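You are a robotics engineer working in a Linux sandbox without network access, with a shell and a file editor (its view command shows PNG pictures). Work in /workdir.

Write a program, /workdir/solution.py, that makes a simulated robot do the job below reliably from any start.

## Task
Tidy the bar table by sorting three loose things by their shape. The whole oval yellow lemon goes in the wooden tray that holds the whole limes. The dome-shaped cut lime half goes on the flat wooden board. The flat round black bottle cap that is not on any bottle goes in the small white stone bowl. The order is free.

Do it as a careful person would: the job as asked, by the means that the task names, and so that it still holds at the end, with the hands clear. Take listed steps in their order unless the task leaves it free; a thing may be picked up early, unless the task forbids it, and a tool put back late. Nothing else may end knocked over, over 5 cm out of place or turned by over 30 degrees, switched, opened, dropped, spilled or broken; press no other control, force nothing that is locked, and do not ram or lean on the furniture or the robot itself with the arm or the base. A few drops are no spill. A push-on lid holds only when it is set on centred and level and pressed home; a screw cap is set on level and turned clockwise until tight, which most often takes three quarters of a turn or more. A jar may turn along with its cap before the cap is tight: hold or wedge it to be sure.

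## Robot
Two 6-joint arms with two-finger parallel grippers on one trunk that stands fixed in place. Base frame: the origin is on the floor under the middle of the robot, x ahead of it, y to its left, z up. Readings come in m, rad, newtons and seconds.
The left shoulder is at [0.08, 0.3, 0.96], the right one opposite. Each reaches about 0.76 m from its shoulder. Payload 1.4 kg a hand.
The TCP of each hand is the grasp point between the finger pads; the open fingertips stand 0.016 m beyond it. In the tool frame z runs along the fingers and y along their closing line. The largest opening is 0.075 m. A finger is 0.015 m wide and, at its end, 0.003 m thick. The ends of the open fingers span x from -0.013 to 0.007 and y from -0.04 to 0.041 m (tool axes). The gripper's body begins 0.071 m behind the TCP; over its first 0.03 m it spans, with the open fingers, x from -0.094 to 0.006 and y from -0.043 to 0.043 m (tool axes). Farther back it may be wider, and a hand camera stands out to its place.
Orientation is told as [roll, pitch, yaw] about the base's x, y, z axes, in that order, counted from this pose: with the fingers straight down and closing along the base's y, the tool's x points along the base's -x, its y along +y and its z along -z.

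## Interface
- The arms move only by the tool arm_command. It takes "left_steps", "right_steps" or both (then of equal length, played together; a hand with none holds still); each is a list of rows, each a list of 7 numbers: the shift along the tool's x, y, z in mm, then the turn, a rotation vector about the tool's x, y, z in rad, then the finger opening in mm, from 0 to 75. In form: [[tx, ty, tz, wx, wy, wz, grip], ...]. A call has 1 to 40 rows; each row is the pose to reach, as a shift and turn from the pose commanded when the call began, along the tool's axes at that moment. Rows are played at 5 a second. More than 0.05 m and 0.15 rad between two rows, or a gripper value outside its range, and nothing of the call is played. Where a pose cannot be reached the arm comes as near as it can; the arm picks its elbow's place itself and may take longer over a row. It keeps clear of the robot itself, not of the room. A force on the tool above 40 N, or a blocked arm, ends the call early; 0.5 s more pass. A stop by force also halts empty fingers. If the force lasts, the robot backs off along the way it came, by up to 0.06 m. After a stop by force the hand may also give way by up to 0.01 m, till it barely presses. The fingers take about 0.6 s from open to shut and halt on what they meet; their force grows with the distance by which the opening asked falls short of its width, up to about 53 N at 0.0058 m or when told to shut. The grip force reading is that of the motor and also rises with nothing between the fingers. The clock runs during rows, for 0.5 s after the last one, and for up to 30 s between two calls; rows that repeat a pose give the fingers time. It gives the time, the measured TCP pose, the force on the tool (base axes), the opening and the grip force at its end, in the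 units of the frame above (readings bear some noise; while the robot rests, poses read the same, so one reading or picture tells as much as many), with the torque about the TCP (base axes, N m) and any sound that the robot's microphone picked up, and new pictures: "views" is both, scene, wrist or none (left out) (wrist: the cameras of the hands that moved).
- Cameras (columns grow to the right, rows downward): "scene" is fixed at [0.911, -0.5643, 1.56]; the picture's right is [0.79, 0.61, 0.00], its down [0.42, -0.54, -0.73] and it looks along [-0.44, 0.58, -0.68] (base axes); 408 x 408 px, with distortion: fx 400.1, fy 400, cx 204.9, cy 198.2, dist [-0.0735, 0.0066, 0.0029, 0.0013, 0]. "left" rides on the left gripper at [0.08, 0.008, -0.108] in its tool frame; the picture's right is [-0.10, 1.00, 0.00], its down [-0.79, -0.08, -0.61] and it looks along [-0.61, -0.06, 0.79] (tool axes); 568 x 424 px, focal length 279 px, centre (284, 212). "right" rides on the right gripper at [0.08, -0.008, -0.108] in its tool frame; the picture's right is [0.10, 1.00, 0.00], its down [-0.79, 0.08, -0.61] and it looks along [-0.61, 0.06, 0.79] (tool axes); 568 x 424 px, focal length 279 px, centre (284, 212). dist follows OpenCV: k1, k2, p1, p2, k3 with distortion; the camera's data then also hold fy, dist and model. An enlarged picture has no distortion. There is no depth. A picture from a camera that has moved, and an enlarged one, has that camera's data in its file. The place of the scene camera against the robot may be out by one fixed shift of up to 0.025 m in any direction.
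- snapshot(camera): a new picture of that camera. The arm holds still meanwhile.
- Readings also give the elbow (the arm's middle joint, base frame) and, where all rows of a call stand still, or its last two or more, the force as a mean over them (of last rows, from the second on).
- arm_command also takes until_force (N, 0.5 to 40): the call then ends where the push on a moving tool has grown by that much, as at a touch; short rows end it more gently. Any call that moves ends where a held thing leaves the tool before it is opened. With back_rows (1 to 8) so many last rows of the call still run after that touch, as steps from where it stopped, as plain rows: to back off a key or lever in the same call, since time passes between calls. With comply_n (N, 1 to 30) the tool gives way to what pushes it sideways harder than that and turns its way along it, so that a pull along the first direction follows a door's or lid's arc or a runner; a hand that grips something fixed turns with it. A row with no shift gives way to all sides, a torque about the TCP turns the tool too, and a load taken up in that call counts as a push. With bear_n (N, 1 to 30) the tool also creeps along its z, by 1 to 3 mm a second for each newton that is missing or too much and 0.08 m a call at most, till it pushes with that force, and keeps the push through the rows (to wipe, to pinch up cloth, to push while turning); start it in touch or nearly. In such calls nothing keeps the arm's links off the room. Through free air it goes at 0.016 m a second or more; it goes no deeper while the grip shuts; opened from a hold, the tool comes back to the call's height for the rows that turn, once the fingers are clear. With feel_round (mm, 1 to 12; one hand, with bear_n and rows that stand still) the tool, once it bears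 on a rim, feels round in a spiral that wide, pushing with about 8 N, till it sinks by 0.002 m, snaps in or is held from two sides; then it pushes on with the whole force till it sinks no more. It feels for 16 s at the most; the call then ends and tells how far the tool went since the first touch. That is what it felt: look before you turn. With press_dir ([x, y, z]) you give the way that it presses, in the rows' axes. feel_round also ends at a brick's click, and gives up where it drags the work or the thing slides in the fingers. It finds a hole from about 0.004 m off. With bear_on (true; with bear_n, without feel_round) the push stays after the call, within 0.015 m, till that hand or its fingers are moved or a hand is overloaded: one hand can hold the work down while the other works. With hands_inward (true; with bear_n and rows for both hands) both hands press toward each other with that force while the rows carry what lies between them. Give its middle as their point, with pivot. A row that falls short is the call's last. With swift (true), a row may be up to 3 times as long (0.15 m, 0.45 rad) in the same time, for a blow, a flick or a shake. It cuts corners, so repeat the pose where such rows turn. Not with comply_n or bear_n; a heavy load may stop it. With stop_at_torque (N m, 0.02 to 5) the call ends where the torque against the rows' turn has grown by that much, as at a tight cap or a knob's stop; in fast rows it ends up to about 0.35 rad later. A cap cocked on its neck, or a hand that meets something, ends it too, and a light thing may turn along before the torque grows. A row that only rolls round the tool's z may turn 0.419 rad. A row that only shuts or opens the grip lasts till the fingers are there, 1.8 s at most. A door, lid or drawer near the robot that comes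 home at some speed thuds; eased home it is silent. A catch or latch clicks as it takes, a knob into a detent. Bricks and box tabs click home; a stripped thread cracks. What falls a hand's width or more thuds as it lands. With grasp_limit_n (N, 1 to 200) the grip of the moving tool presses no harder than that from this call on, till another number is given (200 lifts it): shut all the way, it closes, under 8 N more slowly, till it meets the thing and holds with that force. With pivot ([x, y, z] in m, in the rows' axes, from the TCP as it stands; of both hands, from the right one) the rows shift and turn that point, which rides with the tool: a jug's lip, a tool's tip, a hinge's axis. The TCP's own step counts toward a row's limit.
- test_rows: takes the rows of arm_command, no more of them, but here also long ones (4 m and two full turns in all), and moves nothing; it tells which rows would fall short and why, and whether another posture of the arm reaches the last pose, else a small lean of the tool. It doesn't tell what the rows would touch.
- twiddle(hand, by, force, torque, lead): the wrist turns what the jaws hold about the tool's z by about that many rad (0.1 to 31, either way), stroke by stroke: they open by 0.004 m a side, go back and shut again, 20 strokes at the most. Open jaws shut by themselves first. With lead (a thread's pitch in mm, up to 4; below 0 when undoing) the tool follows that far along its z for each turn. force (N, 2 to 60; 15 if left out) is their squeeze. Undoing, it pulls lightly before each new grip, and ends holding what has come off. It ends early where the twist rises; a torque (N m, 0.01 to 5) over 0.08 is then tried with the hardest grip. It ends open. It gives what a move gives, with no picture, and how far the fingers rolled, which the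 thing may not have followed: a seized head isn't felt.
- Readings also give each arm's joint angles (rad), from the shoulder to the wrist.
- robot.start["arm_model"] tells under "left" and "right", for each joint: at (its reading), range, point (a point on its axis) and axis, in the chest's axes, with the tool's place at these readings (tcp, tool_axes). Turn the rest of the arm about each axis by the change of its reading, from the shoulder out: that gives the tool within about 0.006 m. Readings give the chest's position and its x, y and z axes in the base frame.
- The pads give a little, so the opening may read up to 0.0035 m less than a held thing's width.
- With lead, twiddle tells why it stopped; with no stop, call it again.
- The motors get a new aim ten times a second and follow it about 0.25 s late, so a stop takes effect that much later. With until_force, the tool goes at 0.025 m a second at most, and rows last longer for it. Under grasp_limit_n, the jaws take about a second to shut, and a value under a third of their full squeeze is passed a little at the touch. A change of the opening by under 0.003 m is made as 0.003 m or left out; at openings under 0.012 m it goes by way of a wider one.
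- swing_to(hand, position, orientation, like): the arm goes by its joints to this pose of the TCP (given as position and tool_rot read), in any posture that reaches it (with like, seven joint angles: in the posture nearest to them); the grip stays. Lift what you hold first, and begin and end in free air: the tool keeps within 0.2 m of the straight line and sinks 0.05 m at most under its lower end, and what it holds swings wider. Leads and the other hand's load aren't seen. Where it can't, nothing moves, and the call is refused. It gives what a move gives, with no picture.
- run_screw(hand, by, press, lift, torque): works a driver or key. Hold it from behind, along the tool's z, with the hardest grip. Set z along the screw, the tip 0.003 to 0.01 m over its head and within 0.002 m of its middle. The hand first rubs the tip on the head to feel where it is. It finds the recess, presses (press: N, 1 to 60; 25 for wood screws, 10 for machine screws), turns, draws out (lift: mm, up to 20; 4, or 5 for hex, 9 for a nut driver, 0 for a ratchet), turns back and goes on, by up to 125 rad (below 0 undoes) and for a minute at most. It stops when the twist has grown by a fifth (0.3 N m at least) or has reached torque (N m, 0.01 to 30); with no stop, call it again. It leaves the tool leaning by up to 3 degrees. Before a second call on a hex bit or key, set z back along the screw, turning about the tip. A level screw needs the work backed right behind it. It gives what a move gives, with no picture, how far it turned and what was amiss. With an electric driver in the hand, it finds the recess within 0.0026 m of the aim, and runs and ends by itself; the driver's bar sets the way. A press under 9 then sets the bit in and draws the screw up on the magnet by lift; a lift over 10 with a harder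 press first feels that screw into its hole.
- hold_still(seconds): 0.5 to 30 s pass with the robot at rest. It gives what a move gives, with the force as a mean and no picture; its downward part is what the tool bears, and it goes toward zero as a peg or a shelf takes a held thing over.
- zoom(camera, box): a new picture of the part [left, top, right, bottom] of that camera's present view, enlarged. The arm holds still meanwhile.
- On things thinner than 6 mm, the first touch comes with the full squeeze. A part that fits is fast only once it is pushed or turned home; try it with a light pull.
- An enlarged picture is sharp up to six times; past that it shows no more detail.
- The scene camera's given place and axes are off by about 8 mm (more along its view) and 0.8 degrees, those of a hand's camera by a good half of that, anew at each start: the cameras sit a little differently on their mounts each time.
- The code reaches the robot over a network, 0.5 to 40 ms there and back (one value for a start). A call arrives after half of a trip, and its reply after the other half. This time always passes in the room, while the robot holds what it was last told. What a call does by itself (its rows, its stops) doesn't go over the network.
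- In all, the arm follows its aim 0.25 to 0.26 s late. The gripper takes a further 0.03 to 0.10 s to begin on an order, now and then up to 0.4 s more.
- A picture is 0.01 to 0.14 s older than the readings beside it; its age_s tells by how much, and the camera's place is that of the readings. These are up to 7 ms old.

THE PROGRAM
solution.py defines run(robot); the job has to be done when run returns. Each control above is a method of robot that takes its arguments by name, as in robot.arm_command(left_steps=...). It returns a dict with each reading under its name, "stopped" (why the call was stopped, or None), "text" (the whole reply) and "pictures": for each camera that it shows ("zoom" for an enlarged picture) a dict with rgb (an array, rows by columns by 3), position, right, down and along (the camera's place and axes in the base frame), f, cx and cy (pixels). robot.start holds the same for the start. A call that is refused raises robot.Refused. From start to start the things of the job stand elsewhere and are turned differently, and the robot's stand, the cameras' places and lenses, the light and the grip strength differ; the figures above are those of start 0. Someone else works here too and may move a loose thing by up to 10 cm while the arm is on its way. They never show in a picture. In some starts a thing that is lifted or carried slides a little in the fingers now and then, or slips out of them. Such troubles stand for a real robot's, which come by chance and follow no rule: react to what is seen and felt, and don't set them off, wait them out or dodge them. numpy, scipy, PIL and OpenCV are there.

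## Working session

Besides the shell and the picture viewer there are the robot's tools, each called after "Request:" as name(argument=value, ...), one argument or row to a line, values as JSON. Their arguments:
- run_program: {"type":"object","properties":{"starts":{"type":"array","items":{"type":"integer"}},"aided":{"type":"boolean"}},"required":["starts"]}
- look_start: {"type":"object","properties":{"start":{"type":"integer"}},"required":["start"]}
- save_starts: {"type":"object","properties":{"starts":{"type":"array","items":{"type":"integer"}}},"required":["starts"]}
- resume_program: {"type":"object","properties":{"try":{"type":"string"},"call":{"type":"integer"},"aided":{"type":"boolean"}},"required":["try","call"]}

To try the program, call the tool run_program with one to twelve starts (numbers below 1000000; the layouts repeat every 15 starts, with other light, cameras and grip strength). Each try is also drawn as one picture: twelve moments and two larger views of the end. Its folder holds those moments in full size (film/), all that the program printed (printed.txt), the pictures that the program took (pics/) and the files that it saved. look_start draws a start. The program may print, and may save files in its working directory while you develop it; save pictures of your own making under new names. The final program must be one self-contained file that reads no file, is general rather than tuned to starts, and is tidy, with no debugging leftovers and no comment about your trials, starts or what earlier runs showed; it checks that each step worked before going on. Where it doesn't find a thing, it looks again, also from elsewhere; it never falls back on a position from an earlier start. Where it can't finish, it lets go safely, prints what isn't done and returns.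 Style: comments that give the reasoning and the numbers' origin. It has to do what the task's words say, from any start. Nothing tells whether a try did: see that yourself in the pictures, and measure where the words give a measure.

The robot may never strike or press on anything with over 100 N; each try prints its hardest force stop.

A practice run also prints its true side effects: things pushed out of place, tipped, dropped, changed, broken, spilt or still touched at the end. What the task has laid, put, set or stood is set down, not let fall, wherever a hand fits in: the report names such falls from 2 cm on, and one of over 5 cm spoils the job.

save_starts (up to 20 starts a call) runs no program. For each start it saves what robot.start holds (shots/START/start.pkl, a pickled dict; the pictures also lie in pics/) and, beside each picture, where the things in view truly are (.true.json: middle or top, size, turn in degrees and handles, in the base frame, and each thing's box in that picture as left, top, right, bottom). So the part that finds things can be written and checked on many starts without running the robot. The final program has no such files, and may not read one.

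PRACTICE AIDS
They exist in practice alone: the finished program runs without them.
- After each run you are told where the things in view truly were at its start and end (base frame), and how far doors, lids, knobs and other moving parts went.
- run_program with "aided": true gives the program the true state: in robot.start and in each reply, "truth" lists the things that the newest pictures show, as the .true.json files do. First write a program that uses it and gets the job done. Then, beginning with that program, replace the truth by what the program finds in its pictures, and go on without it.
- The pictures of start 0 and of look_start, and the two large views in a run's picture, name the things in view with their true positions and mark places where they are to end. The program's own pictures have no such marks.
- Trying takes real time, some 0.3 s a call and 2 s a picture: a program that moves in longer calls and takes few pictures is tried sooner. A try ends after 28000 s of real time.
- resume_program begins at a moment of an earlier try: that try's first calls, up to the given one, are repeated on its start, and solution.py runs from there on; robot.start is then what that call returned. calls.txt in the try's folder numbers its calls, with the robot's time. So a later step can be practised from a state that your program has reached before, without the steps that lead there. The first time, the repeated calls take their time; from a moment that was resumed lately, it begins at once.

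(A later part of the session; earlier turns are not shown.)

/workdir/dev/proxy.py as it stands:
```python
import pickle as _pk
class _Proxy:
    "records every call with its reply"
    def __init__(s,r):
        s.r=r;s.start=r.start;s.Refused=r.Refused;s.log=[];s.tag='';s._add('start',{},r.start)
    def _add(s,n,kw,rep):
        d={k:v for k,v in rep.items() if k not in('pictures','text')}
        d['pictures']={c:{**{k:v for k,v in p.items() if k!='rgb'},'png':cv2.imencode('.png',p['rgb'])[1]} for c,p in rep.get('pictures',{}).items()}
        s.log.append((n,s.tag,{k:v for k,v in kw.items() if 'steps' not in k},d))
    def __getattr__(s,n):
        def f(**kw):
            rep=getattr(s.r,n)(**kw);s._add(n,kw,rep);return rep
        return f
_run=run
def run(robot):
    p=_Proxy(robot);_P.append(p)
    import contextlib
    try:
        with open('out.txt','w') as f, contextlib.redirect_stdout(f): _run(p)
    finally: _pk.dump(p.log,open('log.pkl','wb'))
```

```bash
cd /workdir; cat src/30_plan.py src/40_see.py
```

```text
# ---------------------------------------------------------------------------
# Clearance: the hand as a cloud of points, the things as distance functions
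# ---------------------------------------------------------------------------
def jaw_points(width):
    """Points on each finger and on their rail, in the tool frame, at an opening."""
    finger = []
    # A finger is a wedge: 3 mm thick at its tip and 21 mm at its root, with a
    # straight edge at x = 0.007 and a curved one that runs out to the rail.
    for z in np.linspace(0.016, -0.062, 13):
        back = np.interp(z, [-0.062, -0.05, -0.035, -0.005, 0.016], [-0.094, -0.06, -0.042, -0.024, -0.013])
        outer = width / 2 + np.interp(z, [-0.057, 0.016], [0.021, 0.003])
        finger += [(x, y, z) for x in np.linspace(0.007, back, 3) for y in (width / 2, outer)]
    rail = [(x, y, z) for z in (-0.071, -0.09) for x in (0.006, -0.094) for y in np.linspace(-0.043, 0.043, 7)]
    rail += [(x, y, z) for z in (-0.071, -0.09) for x in (-0.02, -0.044, -0.07) for y in (-0.043, 0.043)]
    return np.array(finger), finger * MIRROR, np.array(rail)


def hand_points(side, width):
    """Points on the whole hand, with its motors and its camera."""
    motors = np.vstack([ring(0.03, z, 8) for z in (-0.11, -0.14, -0.17)]) - [TCP_X, 0, 0]
    # The camera is a 2 cm cube on a stalk; it hangs lowest when the hand tilts.
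    axes = np.array([[-0.10, 1.0, 0.0], [-0.79, -0.08, -0.61], [-0.61, -0.06, 0.79]])
    cube = np.array([0.08, 0.008, -0.108]) - 0.011 * axes[2]
    camera = [cube + 0.01 * (np.array(corner) - 1) @ axes for corner in np.ndindex(3, 3, 3)
              if corner.count(1) != 1]
    camera += list(np.linspace([0.0, 0.0, -0.125], cube, 6))
    return np.vstack([*jaw_points(width), motors, np.array(camera) * (1 if side == "left" else MIRROR)])


def ring(radius, z, count=24):
    a = np.arange(count) * 2 * np.pi / count
    return np.c_[radius * np.cos(a), radius * np.sin(a), np.full(count, z)]


def surface(kind, count=24):
    """Points on a loose thing, about its middle."""
    if kind == "cap":
        return np.vstack([ring(CAP_R, z, count) for z in (-CAP_H / 2, CAP_H / 2)])
    if kind == "half":      # it rests on its dome, the cut face up
        return np.vstack([ring(HALF_R * np.cos(a), HALF_H * (0.5 - np.sin(a)), count)
                          for a in np.linspace(0, np.pi / 2, count // 4 + 1)])
    ball = np.vstack([ring(np.cos(a), np.sin(a), count) for a in np.linspace(-1, 1, count // 2 + 1) * np.pi / 2])
    return ball * (LEMON if kind == "lemon" else LIME)


def rectangle(xy, half, corner=0.012):
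    """Signed distance to a rectangle with rounded corners."""
    d = np.abs(xy) - half + corner
    return norm(np.maximum(d, 0)) + np.minimum(d.max(-1), 0) - corner


def inside(thing, points):
    """How far points lie within the footprint of the bowl, the tray or the board."""
    local = ((points - thing.at) @ thing.axes)[..., :2]
    if thing.kind == "bowl":
        return BOWL_R - norm(local)
    return -rectangle(local, OBLONG[thing.kind])


def ground(points, things):
    """The height of what a loose thing at these points would rest on."""
    height = np.full(points.shape[:-1], TABLE)
    for thing in things:
        if thing.kind in FLOOR:
            height = np.where(inside(thing, points) > 0, TABLE + FLOOR[thing.kind], height)
    return height


def prism(beside, above):
    return np.hypot(np.maximum(beside, 0), np.maximum(above, 0)) + np.minimum(np.maximum(beside, above), 0)


def distance(points, things):
    """Signed distance from points to the table and the things on it."""
    height = points[..., 2] - TABLE
    nearest = height
    for thing in things:
        local = (points - thing.at) @ thing.axes
        if thing.kind in ("lemon", "lime"):
            axes = LEMON if thing.kind == "lemon" else LIME
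            k = norm(local / axes)
            d = k * (k - 1) / (norm(local / axes**2) + 1e-9)
        elif thing.kind == "board":
            d = prism(rectangle(local[..., :2], BOARD), height - BOARD_H)
        elif thing.kind == "tray":
            out = rectangle(local[..., :2], TRAY)
            d = np.minimum(prism(np.maximum(out, -out - TRAY_WALL), height - TRAY_H),
                           prism(out, height - TRAY_FLOOR))
        elif thing.kind == "bowl":
            r = norm(local[..., :2])
            inner = np.interp(height, [BOWL_FLOOR, BOWL_H - 0.015], [BOWL_FLOOR_R, BOWL_RIM_R])
            d = np.minimum(prism(np.maximum(r - BOWL_R, inner - r), height - BOWL_H),
                           prism(r - BOWL_R, height - BOWL_FLOOR))
        else:
            radius, tall = (CAP_R, CAP_H) if thing.kind == "cap" else (HALF_R, HALF_H)
            d = prism(norm(local[..., :2]) - radius, local[..., 2] - tall / 2)
        nearest = np.minimum(nearest, d)
    return nearest


def placed(points, p, R):
    """Tool-frame points (n, 3) at poses (..., 3), (..., 3, 3)."""
    return p[..., None, :] + points @ np.swapaxes(R, -1, -2)


def hand_room(side, width, p, R, things):
    """Clearance of the hand, less what a 3 degree error of its tilt would take."""
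    points = hand_points(side, width)
    return (distance(placed(points, p, R), things) - 0.05 * norm(points)).min(-1)


def minimise(cost, low, high, rounds, count, guess=None):
    """Cross-entropy search in a box; returns the best point and its cost."""
    rng = np.random.default_rng(0)
    low, high = np.array(low, float), np.array(high, float)
    x = rng.uniform(low, high, (4 * count, len(low)))
    if guess is not None:
        x = guess + (x - guess) * np.linspace(0, 1, len(x))[:, None]
    for _ in range(rounds):
        costs = cost(x)
        best = x[np.argsort(costs)[:30]]
        # New points stray from the best by the differences between them.
        a, b, c = (best[rng.integers(0, n, count)] for n in (10, 30, 30))
        x = np.vstack([best, a + 0.7 * (b - c) + rng.normal(0, 0.003, a.shape) * (high - low)]).clip(low, high)
    return best[0], costs.min()


def lack(value, wanted):
    return np.maximum(wanted - value, 0)


# ---------------------------------------------------------------------------
# Planning
# ---------------------------------------------------------------------------
STAND_OFF = 0.06     # the fingertips then clear the lemon, the tallest thing
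LET_GO = 0.016       # the fingers open by this much, which keeps them off the walls


def plan_route(arm, goal, things, load=None):
    """A joint path to `goal` that clears everything by 2.5 cm on the way.

    The arm gains height by raising its shoulder alone: that is in reach from
    any pose, and it lifts the hand nearly straight up.
    """
    points = hand_points(arm.side, arm.width)
    if load is not None:
        points = np.vstack([points, load])
    path = np.linspace(arm.q, goal, 25)
    lifts = np.linspace(0, 0.4, 41)
    shoulder = np.eye(6)[1]
    room = distance(placed(points, *arm.pose(path[:, None] - lifts[:, None] * shoulder)), things).min(-1)
    need = np.where(room < 0.025, lifts + lifts[1], 0).max(1)
    apart = np.abs(np.arange(25)[:, None] - np.arange(25))
    need = np.max(need - 0.012 * np.maximum(apart - 1, 0), axis=1)      # rise and sink gradually
    return np.vstack([path - need[:, None] * shoulder, goal])


def plan_grasp(arm, thing, things):
    """The best grasp of a thing for one arm: (cost, TCP position, axes).

    Fingers straight down reach only 0.43 m out, so the hand tilts forward. The
    half and the cap are taken at about the tilt that their setting down needs.
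    """
    tilt = {"lemon": 0.0, "half": 0.45, "cap": 0.7}[thing.kind]
    hand = hand_points(arm.side, 0.075)

    def pose(x):
        heading, pitch, lean = x.T
        R = turn("z", heading + facing(arm.side, thing.at)) @ turn("x", lean) @ turn("y", -pitch) @ FINGERS_DOWN
        if thing.kind == "lemon":    # by its waist
            return thing.at + 0.003 * UP - 0.002 * R[..., 2] + 0.003 * R[..., 0], R
        if thing.kind == "half":     # by the rim of the cut face, its widest part
            return thing.at + HALF_H / 2 * thing.axes[:, 2] - 0.002 * UP + 0.004 * R[..., 0], R
        # The cap: the fingertips' middle at its middle, their low corner 2 mm above its base.
        p = thing.at - 0.010 * R[..., 2] + 0.002 * R[..., 0]
        tips = placed(np.array([[0.007, 0, 0.016], [-0.013, 0, 0.016]]), p, R)
        return p + (thing.at[2] - CAP_H / 2 + 0.002 - tips[..., 2].min(-1))[:, None] * UP, R

    def cost(x):
        p, R = pose(x)
        back = p - STAND_OFF * R[..., 2]
        total = 100 * (arm.shortfall(p, R) + arm.shortfall(back, R))
        # Some reach in reserve, for what the hand's camera will correct.
        total += 10 * arm.shortfall(p + 0.012 * turn("z", facing(arm.side, p))[..., 0], R)
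        total += 100 * lack(hand_room(arm.side, 0.075, p, R, []), 0.0)
        for at in (p, (p + back) / 2):
            cloud = placed(hand, at, R)
            away = distance(cloud, things)
            room = (np.where(away < cloud[..., 2] - TABLE, away, 1) - 0.05 * norm(hand)).min(-1)
            total += 50 * lack(room, 0.002) + 5 * lack(room, 0.010)
        if thing.kind == "lemon":
            askew = R[..., 1] @ thing.axes[:, 0]
            return total + 8 * askew**2 + 1.0 * x[:, 2]**2 + 0.3 * x[:, 1]**2 + 0.004 * x[:, 0]**2
        askew = R[..., 1] @ thing.axes[:, 2]      # the half may lie aslant; its rim must meet both pads alike
        return total + 3 * askew**2 + 7 * x[:, 2]**2 + 0.5 * (x[:, 1] - tilt)**2 + 0.05 * x[:, 0]**2

    x, least = minimise(cost, [-2.0, -0.5, -0.5], [2.0, 1.0, 0.5], 6, 200)
    p, R = pose(x[None])
    return least, p[0], R[0]


def plan_release(arm, held, width, target, things):
    """Where to let go of a thing, `held` in the tool frame: (cost, TCP position, axes).

    The search trades the height of the release against room for the hand: far
    out the hand must tilt, which brings the camera down, unless the wrist
    rolls it aside.
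    """
    body = placed(surface(held.kind, 12), held.at, held.axes)
    span = OBLONG.get(target.kind, np.full(2, BOWL_RIM_R))
    opened = min(width + LET_GO, 0.075)

    def pose(x):
        spot = target.at[:2] + x[:, :2] @ target.axes[:2, :2].T
        R = turn("z", facing(arm.side, spot) + x[:, 3]) @ turn("y", -x[:, 4]) @ FINGERS_DOWN @ turn("z", x[:, 5])
        lowest = (R[:, 2] @ body.T).min(-1)
        return np.c_[spot - (R @ held.at)[:, :2], TABLE + FLOOR[target.kind] + x[:, 2] - lowest], R

    def cost(x):
        p, R = pose(x)
        total = 100 * arm.shortfall(p, R) + 12 * x[:, 2]
        total += 0.15 * lack(arm.joints(p, R)[:, 2], STRAIGHT + 0.6)     # a straight arm steers badly
        room = np.min([hand_room(arm.side, opening, p - back * R[..., 2], R, things)
                       for opening, back in ((width, 0), (opened, 0), (opened, 0.025))], axis=0)
        total += 60 * lack(room, 0.002) + 4 * lack(room, 0.008)
        total += 0.02 * x[:, 3]**2 + 0.01 * x[:, 5]**2 + 0.02 * x[:, 4]**2
        level = (R @ held.axes)[:, 2]
        within = inside(target, p + R @ held.at)
        if held.kind == "lemon":
            # Its widest section must pass down between the limes and the walls.
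            cloud = placed(body, p, R)
            cloud[..., 2] = TABLE + LIME[2] + TRAY_FLOOR
            beside = distance(cloud, things).min(-1)
            return (total + 60 * lack(beside, 0.003) + 10 * lack(beside, 0.010)
                    + 60 * lack(within, TRAY_WALL + LEMON[1]) + 0.1 * level[:, 0]**2)
        if held.kind == "cap":
            within -= BOWL_R - BOWL_RIM_R + CAP_R
            room = distance(placed(body, p, R), things).min(-1)
            return (total + 60 * lack(within, 0.003) + 6 * lack(within, 0.012)
                    + 60 * lack(room, np.minimum(x[:, 2], 0.003)) + 0.6 * (1 - level[:, 2]))
        return total + 60 * lack(within, HALF_R + 0.02) + 6 * lack(within, HALF_R + 0.055) + 4 * (1 - level[:, 2])

    x, least = minimise(cost, [*-span, 0.001, -0.9, -0.2, -1.95], [*span, 0.045, 0.9, 1.35, 1.95], 14, 300)
    p, R = pose(x[None])
    return least, p[0], R[0]


# ---------------------------------------------------------------------------
# Seeing: a thing is where its projected outline lies on the picture's edges
# and encloses its own colour. Colour alone won't do: sunlight turns the
# lemon, the cut face and even the black cap's top nearly white.
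# ---------------------------------------------------------------------------
def ramp(value, zero, one):
    return np.clip((value - zero) / (one - zero), 0, 1)


def blur(image, sigma):
    return cv2.GaussianBlur(image, (0, 0), sigma)


def sample(image, pixels):
    """Values at pixels of shape (n, m, 2); 0 outside the picture."""
    pixels = pixels.astype(np.float32)
    return np.concatenate([cv2.remap(image, pixels[i:i + 30000], None, cv2.INTER_LINEAR)
                           for i in range(0, len(pixels), 30000)])


def camera_axes(picture):
    return np.array([picture[name] for name in ("right", "down", "along")], float)


def outline(kind, eye, count):
    """The curves that eyes at (n, 3) see of a thing, all in the thing's own frame.

    For round things the first two curves, far and near, make the silhouette.
    Each curve has `count` points and one more at each end, for the tangents.
    """
    share = (np.arange(-1, count + 1)[:, None] + 0.5) / count
    top = HEIGHT[kind] / 2 * UP
    if kind in OBLONG:
        def side(i, half, height):
            corners = np.array([[1, -1, 0], [1, 1, 0], [-1, 1, 0], [-1, -1, 0], [1, -1, 0]]) * [*half, 0]
            return corners[i] + (0.05 + 0.9 * share) * (corners[i + 1] - corners[i]) + height

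        half = OBLONG[kind]
        faces = np.c_[eye[:, :2], -eye[:, :2]] > np.r_[half, half]
        curves = []
        for i in range(4):
            # A side that faces the eye shows its foot; of a far one, the tray shows the inside.
            far = side(i, half - TRAY_WALL, TRAY_FLOOR * UP - top) if kind == "tray" else side(i, half, top)
            curves += [side(i, half, top), np.where(faces[:, i, None, None], side(i, half, -top), far)]
            if kind == "tray":
                curves.append(side(i, half - TRAY_WALL, top))
        return curves

    def arc(middle, u, v):
        return middle[..., None, :] + np.cos(np.pi * share) * u[:, None] + np.sin(np.pi * share) * v[:, None]

    across = np.cross(UP, eye)
    across /= norm(across)[:, None] + 1e-9

    def limb(middle, half_axes, side):
        """Half of an ellipsoid's outline: that of a unit ball, stretched."""
        toward = (eye - middle) / half_axes
        far = norm(toward)[:, None]
        u = np.cross(UP, toward)
        u *= np.sqrt(np.maximum(1 - far**-2, 0.01)) / (norm(u)[:, None] + 1e-9)
        return middle + half_axes * arc(toward / far**2, u, side * np.cross(u, toward / far))

    def rim(middle, radius, side):
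        return arc(middle, radius * across, side * radius * np.cross(across, UP))

    if kind in ("lemon", "lime"):
        return [limb(0, LEMON_BODY if kind == "lemon" else LIME, side) for side in (-1, 1)]
    if kind == "half":
        return [rim(top, HALF_R, -1), limb(top, np.array([HALF_R, HALF_R, HALF_H]), 1), rim(top, HALF_R, 1)]
    if kind == "cap":
        sides = [side * CAP_R * across[:, None] + (2 * share[::3] - 0.8) * top for side in (-1, 1)]
        return [rim(top, CAP_R, -1), rim(-top, CAP_R, 1), rim(top, CAP_R, 1), *sides]
    belly = rim(0.009 * UP - top, 0.055, 1)     # where the bowl's side curves under
    return [rim(top, BOWL_R, -1), belly, rim(top, BOWL_RIM_R, -1), rim(top, BOWL_RIM_R, 1)]


class View:
    """A picture with its camera, turned into maps of edges and of colours.

    `axes` are the camera's right, down and along as rows. `scale` shrinks the
    picture, and `cover` lists clouds of points that hide what is behind them.
    """

    def __init__(self, picture, eye, axes, scale=1.0, cover=()):
        self.eye, self.axes, self.f = eye, axes, picture["f"] * scale
        self.centre = np.array([picture["cx"], picture["cy"]]) * scale - 0.5
        rgb = np.ascontiguousarray(picture["rgb"])
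        if "dist" in picture:
            lens = np.array([[picture["f"], 0, picture["cx"]], [0, picture["fy"], picture["cy"]], [0, 0, 1]])
            rgb = cv2.undistort(rgb, lens, np.array(picture["dist"], float))
        self.rgb = cv2.resize(rgb, None, fx=scale, fy=scale, interpolation=cv2.INTER_AREA)
        self.free = np.ones(self.rgb.shape[:2], np.float32)
        for cloud in cover:
            cv2.fillConvexPoly(self.free, cv2.convexHull(self.project(cloud).round().astype(np.int32)), 0)
        image = blur(self.rgb.astype(np.float32), 0.7) + 12      # the 12 tames the noise in the dark
        image /= self.wood(image)
        self.edges = self.edge_map(image) * self.free[..., None]
        self.soft_edges = 1.6 * blur(self.edges, 1.5)
        self.colours = {kind: suits * self.free for kind, suits in self.colour_maps(image).items()}

    def wood(self, image):
        """The table's colour; counting from it takes out the camera's cast."""
        x, y, _ = self.on_plane(self.pixels(4), TABLE).T
        some = image[::4, ::4].reshape(-1, 3)
        orange = some[:, 1] < 0.9 * some[:, 0]
        table = orange & (x > 0.42) & (x < 1.0) & (abs(y) < 0.6) & (self.free[::4, ::4].ravel() > 0)
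        return np.median(some[table] if table.sum() > 50 else some, axis=0)

    @staticmethod
    def edge_map(image):
        """Edges as vectors at twice their normal's angle, about 1 long on any clear edge."""
        red, green, blue = cv2.split(image)
        tones = cv2.merge([green, 3.0 * (green - red), 1.5 * (blue - green)])
        dx, dy = (cv2.Sobel(tones, cv2.CV_32F, i, 1 - i, scale=1 / 8) for i in (1, 0))
        xx, yy, xy = (dx * dx).sum(-1), (dy * dy).sum(-1), (dx * dy).sum(-1)
        # Each edge is measured against its surroundings, and against the wood's grain.
        level = 2.0 * blur(xx + yy, 2.5) + (0.03 * blur(green, 2.5))**2
        return cv2.merge([(xx - yy) / level, 2 * xy / level])

    @staticmethod
    def colour_maps(image):
        """For each kind, how well each pixel's colour suits it, from 0 to 1.

        The channels' ratios don't change in a shadow. Wood, stone and the cap
        lie on one line from orange to grey; fruit has less blue than that.
        """
        red, light, blue = cv2.split(np.log(image))
        green, blue = light - red, blue - light
        fruit = ramp(1.1 * green - blue, 0.10, 0.25)
        lime = fruit * ramp(green - 0.3 * blue, 0.42, 0.52) * ramp(green, 0.22, 0.32)
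        grey = ramp(green, 0.08, 0.18) * (1 - fruit)
        glare = ramp(green, 0.14, 0.22) * ramp(light, 0.15, 0.3)
        pale = ramp(green + 0.5 * blue, 0.04, 0.11) * ramp(light, -0.6, 0.15)
        return {"lemon": np.maximum(fruit * (1 - lime), glare), "lime": lime, "bowl": grey, "board": pale,
                "half": np.maximum(fruit * ramp(green - 0.1 * blue, 0.14, 0.24) * (1 - 0.7 * lime), glare),
                "cap": np.maximum(grey, ramp(-light, 0.7, 1.1) * (1 - fruit))}

    def pixels(self, step):
        rows, columns = np.mgrid[:len(self.free):step, :len(self.free[0]):step]
        return np.c_[columns.ravel(), rows.ravel()]

    def project(self, points):
        local = (points - self.eye) @ self.axes.T
        return self.centre + self.f * local[..., :2] / np.maximum(local[..., 2:], 1e-3)

    def on_plane(self, pixels, height):
        """Where the pixels' rays come down to a height; far away if they don't."""
        rays = (pixels - self.centre) / self.f @ self.axes[:2] + self.axes[2]
        return self.eye + rays * ((height - self.eye[2]) / np.minimum(rays[:, 2], -1e-3))[:, None]

    def on_edges(self, curves, soft=False):
        """The share of the curves, (n, m, 2) pixels each, that runs along edges."""
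        pixels = np.concatenate([curve[:, 1:-1] for curve in curves], 1)
        x, y = np.concatenate([curve[:, 2:] - curve[:, :-2] for curve in curves], 1).transpose(2, 0, 1)
        length = np.hypot(x, y) + 1e-9
        edge = sample(self.soft_edges if soft else self.edges, pixels)
        along = (edge[..., 0] * (y * y - x * x) - edge[..., 1] * 2 * x * y) / length**2
        # An edge that crosses the curve at over 25 degrees counts for nothing.
        match = np.maximum(along - 0.64 * np.hypot(edge[..., 0], edge[..., 1]), 0) / 0.36
        return (match * length).sum(1) / length.sum(1)

    def curves(self, kind, at, axes, count=12):
        eye = np.einsum("...i,...ij", self.eye - at, axes)
        return [self.project(placed(curve, at, axes)) for curve in outline(kind, eye, count)]

    def match(self, kind, at, axes, soft=False):
        """How well the picture bears out a thing at poses (n, 3), (n, 3, 3): 0 to about 1."""
        curves = self.curves(kind, at, axes, (8 if soft else 16) // (2 if kind in OBLONG else 1))
        if kind in OBLONG:
            # Planks and the table's edge give parallel lines; a rectangle needs all four sides.
            each = len(curves) // 4
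            sides = np.array([self.on_edges(curves[i * each:(i + 1) * each], soft) for i in range(4)])
            edges = np.sqrt(sides).mean(0)**2
            if kind == "tray":
                return edges
            top = np.mgrid[-0.12:0.13:0.06, -0.07:0.08:0.07, BOARD_H / 2:1].reshape(3, -1).T
            return edges * (0.2 + 0.8 * sample(self.colours[kind], self.project(placed(top, at, axes))).mean(1))
        loop = np.concatenate([curve[:, 1:-1] for curve in curves[:2]], 1)
        middle = loop.mean(1, keepdims=True)
        core, skin, around = (sample(self.colours[kind], middle + size * (loop - middle)).mean(1)
                              for size in (0.35, 0.8, 1.25))
        return 0.6 * self.on_edges(curves, soft) + 0.4 * ((core + skin) / 2 - 0.6 * around)

    def fit(self, thing, across, deep=0.0, twist=0.0):
        """The thing, moved to where it matches best.

        The move is bounded `across` and `deep` along the line of sight, and by
        `twist` about the base's axes. Without `deep` it keeps its height.
        """
        ray = (thing.at - self.eye) / norm(thing.at - self.eye)
        sideways = np.cross(ray, UP) / norm(np.cross(ray, UP))
        frame = np.array([sideways, np.cross(sideways, ray), ray])
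        if not deep:
            frame -= frame[:, 2:] * ray / ray[2]

        def moved(x):
            return thing.at + x[:, :3] @ frame, Rotation.from_rotvec(x[:, 3:]).as_matrix() @ thing.axes

        def cost(x, soft):
            # Of equal matches, the least turned: a round thing shows no turn about its axis.
            return 0.3 * norm(x[:, 3:])**2 - self.match(thing.kind, *moved(x), soft)

        span = np.r_[across, across, deep, np.broadcast_to(twist, 3)]
        rounds = 2 + int(np.count_nonzero(span))
        x, _ = minimise(lambda x: cost(x, True), -span, span, rounds, 25 * rounds)
        x, _ = minimise(lambda x: cost(x, False), x - 0.4 * span, x + 0.4 * span, 2 * rounds, 80, guess=x)
        at, axes = moved(x[None])
        return Thing(thing.kind, at[0], axes[0], self.match(thing.kind, at, axes)[0])

    def find(self, kind, allowed, things=(), deep=0.0, keep=3):
        """Fitted candidates for a thing, best first.

        `deep` is the doubt in the camera's height; they are then placed by their size.
        """
        twist = {"lemon": 0.3 * UP, "lime": 0.5 * UP, "tray": 0.08 * UP, "board": 0.08 * UP,
                 "half": [0.4, 0.4, 0]}.get(kind, 0.0)      # the half may lie aslant on its dome
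        rises = np.arange(-deep, deep + 1e-6, 0.015) if deep else [0.0]
        found = [self.fit(thing, 5 * norm(thing.at - self.eye) / self.f, deep, twist)
                 for thing in self.search(kind, allowed, things, rises, keep)]
        return sorted(found, key=lambda thing: -thing.score)

    def search(self, kind, allowed, things, rises, keep):
        """The likeliest level poses of a thing where allowed(at) holds, best first.

        It rests on the table or on one of `things`, and seems higher by one of
        `rises` if the camera's own height is in doubt.
        """
        pixels = self.pixels(3 if kind in OBLONG else 2)
        if kind in self.colours:
            pixels = pixels[blur(self.colours[kind], 3)[pixels[:, 1], pixels[:, 0]] > 0.4]
        rest = ground(self.on_plane(pixels, TABLE + HEIGHT[kind] / 2 + 0.01), things) + HEIGHT[kind] / 2
        at = np.vstack([self.on_plane(pixels, rest + rise) for rise in rises])
        at = at[allowed(at)]
        if not len(at):
            return []
        turns = {"lemon": 8, "lime": 4, "tray": 36, "board": 36}.get(kind, 1)
        axes = turn("z", np.arange(turns) * np.pi / turns)
        scores = np.array([self.match(kind, at, one, soft=True) for one in axes])
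        best, found = scores.max(0), []
        while len(found) < keep and best.max() > 0.15:
            i = best.argmax()
            found.append(Thing(kind, at[i], axes[scores[:, i].argmax()], best[i]))
            best = np.where(norm(np.cross(at - at[i], self.eye - at[i])) < 0.025 * norm(self.eye - at[i]), 0, best)
        return found
```

```bash
cd /workdir; cat src/50_job.py; cat dev/b.sh; ls dev; ls
```

```text
# ---------------------------------------------------------------------------
# The map of the table
# ---------------------------------------------------------------------------
TARGET = {"lemon": "tray", "half": "board", "cap": "bowl"}
# The least match that counts as a find. A thing's own outline scores about 0.8
# and others up to 0.6. The tray's thin rim gives less, as do a board that runs
# out of the picture and a lime that is half hidden by the tray's wall.
SURE = {"lemon": 0.6, "half": 0.65, "cap": 0.56, "lime": 0.38, "bowl": 0.55, "tray": 0.3, "board": 0.35}


def in_reach(at, reach=0.82):
    """Whether places are on the table and near enough to a shoulder to put something there."""
    return (at[..., 0] > 0.33) & (np.hypot(at[..., 0] - 0.08, abs(at[..., 1]) - 0.3) < reach)


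def in_grasp(at):
    """Picking up needs a steeper hand than setting down. This also shuts out the caps on the bottles."""
    return in_reach(at, 0.69)


def apart(a, b):
    return norm((a - b)[..., :2])


class Table:
    """What stands where, as the scene camera sees it."""

    def __init__(self, robot):
        self.robot = robot
        self.things, self.limes = {}, []
        self.scene = None       # the scene camera's whole view
        self.lift = None        # the error in its height
        self.empty_bowl = None  # the brightness of the bowl's inside before the cap went in
        self.failed = []        # finds that came to nothing; they count for less from then on

    def all(self, but=None):
        return [thing for kind, thing in self.things.items() if kind != but] + self.limes

    def view(self, picture, scale=1.0):
        eye = np.array(picture["position"]) - (self.lift or 0.0) * UP
        return View(picture, eye, camera_axes(picture), scale)

    def snapshot(self):
        self.scene = self.view(self.robot.snapshot(camera="scene")["pictures"]["scene"])

    def zoom(self, at, radius):
        """The scene camera's view of a ball round `at`, about 280 pixels wide."""
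        size, far = np.array(self.scene.free.shape[::-1]), norm(at - self.scene.eye)
        half = min(radius * self.scene.f / far, size.min() / 2)
        middle = self.scene.project(at).clip(half, size - half)
        box = np.r_[middle - half, middle + half].round().astype(int).tolist()
        picture = self.robot.zoom(camera="scene", box=box)["pictures"]["zoom"]
        return self.view(picture, min(far / max(radius / 145, 0.0008) / picture["f"], 1.0))

    def survey(self):
        """Map the table anew. The bowl, tray and board stay put unless they are seen elsewhere."""
        self.snapshot()
        for kind in TARGET:
            self.things.pop(kind, None)
        found = []
        for kind in FLOOR:
            view, target = self.locate(kind, self.scene, self.zoom, in_reach)
            if target and kind == "bowl":
                if self.lift is None:   # the bowl's size tells its distance, and so the camera's height
                    self.lift = target.at[2] - TABLE - BOWL_H / 2
                    self.scene.eye = view.eye = view.eye - self.lift * UP
                    target.at = target.at - self.lift * UP
                self.map_cap_in_bowl(view, target)
            if target:
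                found += self.map_target(view, target)
        self.map_loose(found + self.candidates(self.scene, TARGET, in_grasp))

    def complete(self, coarse, fine):
        """Add what is missing from the views of a hand's camera."""
        found = []
        for kind in FLOOR:
            if kind not in self.things:
                view, target = self.locate(kind, coarse, lambda at, radius: fine, in_reach)
                found += self.map_target(view, target) if target else []
        self.map_loose(found + self.candidates(fine, TARGET, in_reach, 0.015))

    def track(self, kind):
        """Follow the bowl, tray or board if it has been moved; returns whether it has."""
        self.snapshot()
        old = self.things[kind]
        view, new = self.locate(kind, self.scene, self.zoom, lambda at: apart(at, old.at) < 0.12)
        # The arm hides a part of it, so a new place has to match clearly better than the old.
        if not new or new.score < 1.25 * view.fit(old, 0.008, 0.015, 0.05 * UP).score:
            return False
        new = self.things[kind] = self.rested(view, new)
        if kind == "tray":      # the limes ride along; the tray looks the same from either end
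            spin = new.axes @ old.axes.T
            spin[:2, :2] *= np.sign(spin[0, 0])
            self.limes = [Thing("lime", new.at + spin @ (lime.at - old.at), spin @ lime.axes) for lime in self.limes]
        return True

    def locate(self, kind, whole, closer, allowed):
        """Find the bowl, tray or board in a whole view and measure it in closer(at, radius).

        Returns that closer view and the thing, or None twice.
        """
        others = [thing for thing in self.all(kind) if thing.kind in FLOOR]

        def free(at):
            clear = [inside(one, at) < -0.05 for one in others]
            return allowed(at) & (at[:, 0] > 0.42) & np.all(clear, axis=0)

        found = []
        if kind == "tray":      # it is the rectangle round the limes
            limes = np.array([lime.at for lime in whole.find("lime", in_reach, keep=6)[:4] if lime.score > SURE["lime"]])
            if len(limes):
                middle = np.median(limes, axis=0)
                view = closer(middle, 0.21)
                found = [(view, tray) for tray in view.find(kind, lambda at: free(at) & (apart(at, middle) < 0.1))
                         if np.mean(inside(tray, limes) > 0.02) >= 0.5]
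        else:
            for guess in whole.find(kind, free, keep=4):
                view = closer(guess.at, 0.11 if kind == "bowl" else 0.21)
                twist = 0.06 * UP * (kind == "board")
                found.append((view, view.fit(view.fit(guess, 0.015, 0.05, twist), 0.003, 0.015, twist / 3)))
                if found[-1][1].score > SURE[kind] + 0.2:
                    break
        found = [pair for pair in found if pair[1].score > SURE[kind]]
        return max(found, key=lambda pair: pair[1].score, default=(None, None))

    def map_target(self, view, target):
        """Add the bowl, tray or board to the map; returns candidates for the fruit in or on it."""
        target = self.things[target.kind] = self.rested(view, target)
        if target.kind == "tray":
            self.limes = []
        fruit = {"tray": ["lemon", "lime"], "board": ["half"]}.get(target.kind, [])
        return self.candidates(view, fruit, lambda at: inside(target, at) > 0.015)

    def map_cap_in_bowl(self, view, bowl):
        """The rim may hide half of the cap, so it is told by the change that it makes."""
        mouth = np.vstack([ring(r, BOWL_H / 2, int(r * 3000)) for r in np.arange(0.002, 0.048, 0.002)])
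        light = np.log(sample(blur(view.rgb[..., 1] + 12.0, 1.5), view.project(bowl.at + mouth)[None])[0] + 1)
        if self.empty_bowl is None:
            self.empty_bowl = light
        # The cap fills a fifth of the mouth; if its top glares like the stone, its side still fills a twentieth.
        self.changed = np.mean(abs(light - self.empty_bowl) > 0.3)
        if self.changed > 0.02:
            self.things["cap"] = Thing("cap", np.r_[bowl.at[:2], TABLE + BOWL_FLOOR + CAP_H / 2], np.eye(3))

    def candidates(self, view, kinds, allowed, deep=0.0):
        return [self.rested(view, thing) for kind in kinds
                for thing in view.find(kind, allowed, self.all(), deep, 7 if kind == "lime" else 4)]

    def map_loose(self, found):
        """Give each kind its best match among the candidates, and each place one thing."""
        for thing in found:
            thing.score -= 0.15 * sum(one.kind == thing.kind and apart(one.at, thing.at) < 0.02 for one in self.failed)
        # In a warm light a lime passes well for the half; nothing passes for a lime.
        for thing in sorted(found, key=lambda thing: -thing.score - 0.15 * (thing.kind == "lime")):
            vacant = all(one.kind in FLOOR or apart(one.at, thing.at) > 0.028 for one in self.all())
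            if vacant and thing.score > SURE[thing.kind]:
                if thing.kind == "lime":
                    self.limes.append(thing)
                else:
                    self.things.setdefault(thing.kind, thing)

    def confirm(self, seen, doubt):
        """The scene camera's place for what a hand has just seen, or None if the hand hides it."""
        view = self.zoom(seen.at, 0.05 + doubt)
        found = view.find(seen.kind, lambda at: apart(at, seen.at) < doubt, self.all(), keep=2)
        return found[0] if found and found[0].score > SURE[seen.kind] + 0.1 else None

    def rested(self, view, thing):
        """The thing, slid along its line of sight till it stands on what is under it."""
        rest = (TABLE if thing.kind in FLOOR else ground(thing.at, self.all())) + HEIGHT[thing.kind] / 2
        return replace(thing, at=view.on_plane(view.project(thing.at[None]), rest)[0])

    def knows(self, kind):
        return kind in self.things and TARGET[kind] in self.things

    def done(self, kind):
        return self.knows(kind) and inside(self.things[TARGET[kind]], self.things[kind].at) > 0.02


# ---------------------------------------------------------------------------
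# The job
# ---------------------------------------------------------------------------
PARK = np.array([-1.2, -0.1, 1.85, 1.3, np.pi / 2, 0.0])    # swung aside, out of the scene camera's way
LOOKOUT = np.array([0.0, 0.16, 1.29, 1.3, np.pi / 2, 0.0])  # the camera 0.25 m over the table's near edge
GRIP_N = 15         # ample for a 0.1 kg lemon, and well short of crushing the thin cap
# The opening when the fingers hold a thing across its middle; the pads give by up to 3.5 mm.
HELD = {"lemon": (0.048, 0.066), "half": (0.046, 0.061), "cap": (0.033, 0.041)}
FEASIBLE = 1.0      # a plan's cost; this much means a clash or a miss of about 1 cm
TRIES = 5


class Job:
    def __init__(self, robot):
        self.robot, self.table = robot, Table(robot)
        self.arms = [Arm(robot, side) for side in ("left", "right")]
        self.aligned = False    # whether the arms' readings are tied to the map yet

    def run(self):
        """Sort till a fresh picture shows all three in place; returns those that aren't."""
        for arm in self.arms:
            with suppress(Trouble):     # the hands begin below the table's edge: straight up first
                arm.line(arm.p + [-0.01, 0, 0.11], arm.R, 0.03)
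        tries = dict.fromkeys(TARGET, 0)
        while True:
            for arm in self.arms:
                self.park(arm)
            self.table.survey()
            left = [kind for kind in TARGET if not self.table.done(kind)]
            untried = [kind for kind in left if tries[kind] < TRIES]
            if not untried:
                return left
            # What the scene camera sees goes first, since it ties the arms to the map.
            kind = min(untried, key=lambda kind: (not self.table.knows(kind), tries[kind]))
            tries[kind] += 1
            try:
                self.sort(kind)
            except Trouble as trouble:
                print(f"{kind}: {trouble}")

    def sort(self, kind):
        if not self.table.knows(kind):
            self.search(kind)
            if self.table.done(kind):
                return
        arm = self.choose_arm(kind)
        held = self.pick(arm, kind)
        origin = arm.p, arm.R
        for _ in range(2):
            try:
                return self.deliver(arm, held)
            except Trouble as trouble:
                if not self.holds(arm, kind):
                    raise
                print(f"{kind}: {trouble}")
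        self.carry(arm, held, *origin)
        self.set_down(arm, held, *origin)
        raise Trouble("put back where it lay")

    def go(self, arm, goal):
        arm.follow(plan_route(arm, goal, self.table.all()), 0.03)

    def park(self, arm):
        for _ in range(3):
            if abs(arm.q - PARK).max() > 0.1:
                with suppress(Trouble):
                    self.go(arm, PARK)
                    arm.sync()
        if arm.grip < OPEN:
            with suppress(Trouble):
                arm.set_grip(OPEN)

    def search(self, kind):
        """Look over the table with the hands' cameras."""
        for arm in self.arms:
            for heading in (-0.3, 0.3, 0.9):
                self.go(arm, np.r_[heading, LOOKOUT[1:]])
                self.table.complete(*arm.look())
                if self.table.knows(kind):
                    break
            self.park(arm)
            if self.table.knows(kind):
                return
        raise Trouble("not found")

    def choose_arm(self, kind):
        """The arm on the target's side, unless only the other one can do it."""
        thing, target = self.table.things[kind], self.table.things[TARGET[kind]]
        others = self.table.all(kind)
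        for arm in self.arms[::1 if target.at[1] > 0 else -1]:
            cost, p, R = plan_grasp(arm, thing, others)
            held = Thing(kind, (thing.at - p) @ R, R.T @ thing.axes)
            if cost < FEASIBLE and plan_release(arm, held, np.mean(HELD[kind]), target, others)[0] < FEASIBLE:
                return arm
        self.table.failed.append(thing)
        raise Trouble("neither arm can take it there")

    def sight(self, arm, thing, radius):
        """The thing as the hand's camera sees it within `radius` of its place, or None."""
        coarse, fine = arm.look()
        found = coarse.find(thing.kind, lambda at: apart(at, thing.at) < radius, self.table.all(), 0.015)
        twist = np.array({"lemon": [0, 0, 0.15], "half": [0.2, 0.2, 0], "cap": [0.1, 0.1, 0]}[thing.kind])
        found = [fine.fit(coarse.fit(one, 0.004, 0.015, twist), 0.002, 0.006, twist / 3) for one in found[:2]]
        others = [one for one in self.table.all(thing.kind) if one.kind not in FLOOR]
        found = [one for one in found if one.score > SURE[thing.kind]
                 and all(apart(one.at, other.at) > 0.03 for other in others)]
        return max(found, key=lambda one: one.score, default=None)

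    def approach(self, arm, kind):
        """Bring the open hand over a thing, wherever it lies by now; returns the grasp's pose."""
        things, others = self.table.things, self.table.all(kind)
        for _ in range(6):
            thing = things[kind]
            cost, p, R = plan_grasp(arm, thing, others)
            if cost > FEASIBLE:
                raise Trouble("no grasp where it lies now")
            # The scene camera may be 35 mm off; till that is known, the shoulder keeps the hand 25 mm higher.
            doubt, higher = (0.022, 0.0) if self.aligned else (0.05, 0.06)
            self.go(arm, arm.joints(p - STAND_OFF * R[:, 2], R) - higher * np.eye(6)[1])
            seen = self.sight(arm, thing, 0.15)
            if seen is None:
                self.table.failed.append(thing)
                raise Trouble("the hand's camera doesn't see it")
            # A miss is the arm's error or a move of the thing. The scene camera tells which; else its size does.
            now = self.table.confirm(seen, doubt) or (thing if apart(seen.at, thing.at) < doubt else seen)
            at = np.r_[now.at[:2], ground(now.at, others) + HEIGHT[kind] / 2]
            things[kind] = replace(thing, at=at, axes=thing.axes if kind == "cap" else seen.axes)
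            for one in [arm] if self.aligned else self.arms:
                one.correct(at - seen.at)
            self.aligned = True
            axis = 0 if kind == "lemon" else 2
            askew = norm(np.cross(things[kind].axes[:, axis], thing.axes[:, axis]))
            if norm(seen.at - thing.at) < 0.01 and askew < 0.15 and not higher:
                return p + at - thing.at, R
        raise Trouble("it keeps changing its place")

    def pick(self, arm, kind):
        """Take a thing; returns it in the tool frame."""
        p, R = self.approach(arm, kind)
        thing = self.table.things[kind]
        # Close in by stages; each look shortens the way that is gone blind.
        for stage in range(5):
            if stage < 2:
                arm.line(p - (0.025, 0)[stage] * R[:, 2], R, (0.01, 0.006)[stage])
            elif norm(arm.p - p) > 0.003:
                arm.nudge(p)
            else:
                break
            seen = self.sight(arm, thing, 0.02)
            if seen is None:
                arm.line(p - STAND_OFF * R[:, 2], R, 0.01)
                raise Trouble("lost from sight on the approach")
            arm.correct(thing.at - seen.at)
        arm.set_grip(0, grasp_limit_n=GRIP_N)
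        if not self.holds(arm, kind):
            arm.set_grip(OPEN, 4)
            arm.line(p - STAND_OFF * R[:, 2], R, 0.01)
            raise Trouble("the fingers did not get it")
        del self.table.things[kind]
        # Closing centres it between the pads.
        return Thing(kind, (thing.at - arm.p) @ arm.R * [1, 0, 1], arm.R.T @ thing.axes)

    @staticmethod
    def holds(arm, kind):
        arm.settle()
        return arm.grip == 0 and HELD[kind][0] < arm.width < HELD[kind][1]

    def deliver(self, arm, held):
        """Take the held thing to its place, which is checked before and after the way there."""
        target = TARGET[held.kind]
        self.table.track(target)
        for _ in range(3):
            cost, p, R = plan_release(arm, held, arm.width, self.table.things[target], self.table.all())
            if cost > 1.5 * FEASIBLE:
                raise Trouble(f"no way to set it down at the {target}")
            self.carry(arm, held, p, R)
            if not self.table.track(target):
                return self.set_down(arm, held, p, R)
        raise Trouble(f"the {target} keeps changing its place")

    def carry(self, arm, held, p, R):
        """Bring the hand with its load to just above a pose."""
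        load = placed(surface(held.kind, 12), held.at, held.axes)
        arm.follow(plan_route(arm, arm.joints(p, R), self.table.all(), load)[:-1], 0.015)
        arm.settle()

    def set_down(self, arm, held, p, R):
        arm.follow([arm.joints(p, R)], 0.006)
        if not self.holds(arm, held.kind):
            raise Trouble("lost on the way")
        if norm(arm.p - p) > 0.004:
            arm.nudge(p)
        arm.set_grip(min((arm.width + LET_GO) * 1000, OPEN), 4)
        self.table.things[held.kind] = Thing(held.kind, arm.p + arm.R @ held.at, arm.R @ held.axes)
        arm.line(arm.p - 0.04 * arm.R[:, 2], arm.R, 0.008)


def run(robot):
    left = Job(robot).run()
    print("Not done: " + ", ".join(left) if left else "All three things are sorted.")


#!/bin/bash
cd /workdir; cat src/10_base.py src/30_plan.py src/40_see.py src/20_arm.py src/50_job.py > final.py
if [ "$1" = final ]; then cp final.py solution.py; else cat final.py dev/trace.py dev/proxy.py > solution.py; fi
python -c "exec(open('solution.py').read())"
a2.py
a3.py
aided.py
b.sh
build.sh
cal1.py
cal2.py
cal3.py
cams.pkl
data.py
e1.py
e2.py
e3.py
e4.py
env.py
fake.py
kin.py
m0.png
m1.png
m2.png
m3.png
mont.py
mounts.pkl
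proxy.py
r1.py
r10.py
r11.py
r12.py
r2.py
r3.py
r4.py
r5.py
r6.py
r7.py
r8.py
r9.py
show.py
t1.py
t10.py
t11.py
t12.py
t13.py
t14.py
t15.py
t2.py
t3.py
t4.py
t5.py
t6.py
t7.py
t8.py
t9.py
trace.py
util.py
v.png
w.png
dev
final.py
pics
runs
shots
solution.py
src
start0
```

```bash
cd /workdir; cat dev/trace.py dev/proxy.py dev/r6.py dev/r1.py; ls runs | tail -30; dev/b.sh
```

```text
def _trace():
    import functools
    np.set_printoptions(precision=3,suppress=True,linewidth=200)
    def sh(x):
        if isinstance(x,Thing): return f"{x.kind}{np.round(x.at*1000).astype(int)}@{x.score:.2f}"
        if isinstance(x,(list,tuple)): return '['+' '.join(sh(y) for y in x)+']'
        if isinstance(x,Arm): return x.side
        if isinstance(x,np.ndarray): return '' if x.ndim>1 else str(np.round(x*1000).astype(int))
        if isinstance(x,float): return f'{x:.3f}'
        return '' if isinstance(x,(View,Job,Table)) or callable(x) else str(x)
    def wrap(o,n,after):
        f=o[n] if isinstance(o,dict) else getattr(o,n)
        def g(*a,**k):
            if _P and n in('track','survey'): _P[0].tracking=n=='track'
            if _P and n!='locate': _P[0].tag=n+' '+' '.join(sh(x) for x in a if isinstance(x,(str,Thing,Arm)))
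            r=f(*a,**k)
            if _P and n in('pick','plan_release'):
                arm=[x for x in a if isinstance(x,Arm)][0]
                _P[0].log[-1][3].setdefault('dbg',[]).append(dict(n=n,side=arm.side,shift=arm.shift.copy(),mount=arm.mount_error.copy(),
                    map=[(t.kind,t.at,t.axes) for t in a[0].table.all()] if n!='plan_release' else None,
                    r=(r.kind,r.at,r.axes) if n=='pick' else r))
            s=after(r,*a)
            if s is not None: print(f"{len(_P[0].log) if _P else 0:3d} {n} {s}")
            return r
        if isinstance(o,dict): o[n]=g
        else: setattr(o,n,g)
    G=globals()
    wrap(Table,'survey',lambda r,s:f"lift {sh(s.lift)} changed {getattr(s,'changed',0):.3f} {sh(s.all())}")
    wrap(Table,'confirm',lambda r,s,t,d:f"{sh(r)} off {sh(r.at-t.at) if r else ''}")
    wrap(Table,'complete',lambda r,s,*x:f"{sh(s.all())}")
    wrap(Table,'track',lambda r,s,k:f'{r} {sh(s.things[k])}')
    wrap(Table,'locate',lambda r,s,k,*x:sh(r[1]) if _P[0].tracking else None)
    wrap(Job,'sight',lambda r,s,a,t,rad:f"{sh(r)} off {sh(r.at-t.at) if r else ''} up {np.round(np.degrees(r.axes[:2,2])) if r else ''} p {sh(a.p)} shift {sh(a.shift)}")
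    wrap(Job,'pick',lambda r,s,a,k:f"{sh(r)} w {a.width}")
    wrap(G,'plan_grasp',lambda r,a,t,o:f"{a.side} {t.kind} {r[0]:.2f} {sh(r[1])} tilt {np.degrees(np.arccos(-r[2][2,2])):.0f}")
    wrap(G,'plan_release',lambda r,a,h,w,t,o:f"{a.side} {r[0]:.2f} {sh(r[1])} thing {sh(r[1]+r[2]@h.at)} tilt {np.degrees(np.arccos(-r[2][2,2])):.0f} gap {1000*(placed(placed(surface(h.kind),h.at,h.axes),r[1],r[2])[:,2].min()-TABLE-FLOOR[t.kind]):.0f}")
    wrap(Arm,'set_grip',lambda r,a,*x:f"{a.side} p {sh(a.p)} w {a.width} F {np.round(a.reply[a.side+'_force'])}")
    wrap(Arm,'sync',lambda r,a:None if abs(a.q-PARK).max()<.1 else 'SHORT')
_P=[]
_trace()
import pickle as _pk
class _Proxy:
    "records every call with its reply"
    def __init__(s,r):
        s.r=r;s.start=r.start;s.Refused=r.Refused;s.log=[];s.tag='';s._add('start',{},r.start)
    def _add(s,n,kw,rep):
        d={k:v for k,v in rep.items() if k not in('pictures','text')}
        d['pictures']={c:{**{k:v for k,v in p.items() if k!='rgb'},'png':cv2.imencode('.png',p['rgb'])[1]} for c,p in rep.get('pictures',{}).items()}
        s.log.append((n,s.tag,{k:v for k,v in kw.items() if 'steps' not in k},d))
    def __getattr__(s,n):
        def f(**kw):
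            rep=getattr(s.r,n)(**kw);s._add(n,kw,rep);return rep
        return f
_run=run
def run(robot):
    p=_Proxy(robot);_P.append(p)
    import contextlib
    try:
        with open('out.txt','w') as f, contextlib.redirect_stdout(f): _run(p)
    finally: _pk.dump(p.log,open('log.pkl','wb'))
# error of the believed place of the held thing against its target, at the grasp and just before the release
exec(open('/workdir/dev/data.py').read())
def truth(L,i,kind):
    for k in range(i,-1,-1):
        for t in true_things(L[k][3].get('truth') or []):
            if t.kind==kind: return t
def tilt(L,i,kind):
    for t in L[i][3].get('truth') or []:
        if NAMES.get(t['name'])==kind: return t['tilt']
E={k:[] for k in TARGET}
for r in sorted(sum([runs(p) for p in sys.argv[1:]],[])):
    L=loadr(r)
    for i,(n,tag,kw,d) in enumerate(L):
        for x in d.get('dbg',[]):
            if x['n']!='pick': continue
            kind,at,axes=x['r'];s=x['side'];M={k:a for k,a,_ in x['map']}
            def believed(k,shift):
                e=L[k][3];R=Rotation.from_euler('xyz',e[s+'_tool_rot']).as_matrix()@FINGERS_DOWN
                return np.array(e[s+'_position'])+shift+R@at,R
            rel=[k for k in range(i+1,len(L)) if L[k][1].startswith('set_grip') and L[k][0]=='arm_command']
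            pr=[(k,y) for k in range(i,len(L)) for y in L[k][3].get('dbg',[]) if y['n']=='plan_release']
            if not rel or not pr: print(r,kind,'no release');continue
            k=rel[0]-1
            while s+'_position' not in L[k][3]: k-=1
            y=[y for j,y in pr if j<=k][-1];tg=TARGET[kind]
            off=truth(L,0,tg).at-M[tg]
            b0,R0=believed(i,x['shift']);b1,R1=believed(k,y['shift'])
            e0=truth(L,i,kind).at-off-b0;e1=truth(L,k,kind).at-off-b1
            plan=y['r'][1]+y['r'][2]@at;end=truth(L,len(L)-1,kind).at
            E[kind].append(np.r_[e1,b1-plan,truth(L,k,kind).at-off-plan])
            m=lambda v:str(np.round(v*1000).astype(int))
            print(f"{r[4:]:9s} {kind:5s} {s[0]} cost {y['r'][0]:.2f} true-believed grasp {m(e0):14s} release {m(e1):14s} servo {m(b1-plan):14s} drop {m(truth(L,k,kind).at[2]-end[2]):3s} roll {m(apart(end,truth(L,k,kind).at)):3s} tilt {tilt(L,k,kind)} F {np.round(L[k][3][s+'_force'])}")
for k in E:
    if E[k]: print(k,'mean',np.round(np.mean(E[k],0)*1000),'sd',np.round(np.std(E[k],0)*1000))
exec(open('/workdir/dev/data.py').read())
import sys
L=loadr(sys.argv[1]);a,b=int(sys.argv[2]),int(sys.argv[3])
for i,(n,tag,kw,d) in enumerate(L):
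    if not a<=i<=b: continue
    s='right' if 'right' in tag else 'left'
    line=f"{i} {n} [{tag[:30]}] "
    if 'left_position' in d:
        for s in ('left','right'):
            if d[s+'_position'][0]>0.3: line+=f"t={d['t']} {s} {d[s+'_position']} rot {d[s+'_tool_rot']} F{d[s+'_force']} w{d[s+'_width']} {d.get('stopped')} {d.get('heard','')}"
    if d.get('truth'): line+='\n      '+' '.join(f"{t['name']}{np.round(np.array(t['centre'])*1000).astype(int)}" for t in d['truth'] if any(k in t['name'] for k in sys.argv[4:]))
    print(line)
011_start14
011_start2
011_start3
011_start5
011_start6
011_start7
011_start8
011_start9
012_start0
013_start16
013_start17
013_start19
013_start20
013_start21
013_start23
013_start24
013_start27
014_start32
015_start30
015_start31
015_start33
015_start34
015_start35
015_start36
015_start37
015_start38
015_start40
015_start41
015_start43
015_start44
```

Request:
run_program(
  starts=[31],
  aided=true,
)

```text
start 31: the program ran to its end; ended at 181 s after 121 calls; force stops 0; side effects: none; picture: runs/019_start31/film.png
truly, at the start (base frame, m): lemon middle [0.457, -0.045, 0.928], turned 139.0 degrees; wooden fruit tray middle [0.65, -0.13, 0.917], turned 0.0 degrees; lime half middle [0.441, 0.18, 0.913], turned 30.0 degrees; wooden board middle [0.639, 0.313, 0.911], turned 96.0 degrees; whiskey cap middle [0.54, 0.055, 0.907], turned -70.0 degrees; white mortar middle [0.67, 0.05, 0.925], turned -90.0 degrees; lime middle [0.579, -0.163, 0.929], turned -82.0 degrees; lime middle [0.581, -0.088, 0.929], turned -92.0 degrees; lime middle [0.649, -0.165, 0.929], turned -82.0 degrees; lime middle [0.651, -0.09, 0.929], turned -92.0 degrees; tongs middle [0.745, -0.365, 0.915], turned -86.0 degrees
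truly, at the end (base frame, m): lemon middle [0.736, -0.141, 0.934], turned 79.0 degrees; wooden fruit tray middle [0.65, -0.13, 0.917], turned 0.0 degrees; lime half middle [0.621, 0.343, 0.935], turned 39.0 degrees; wooden board middle [0.639, 0.313, 0.911], turned 96.0 degrees; whiskey cap middle [0.69, 0.039, 0.919], turned -71.0 degrees; white mortar middle [0.67, 0.05, 0.925], turned -90.0 degrees
```

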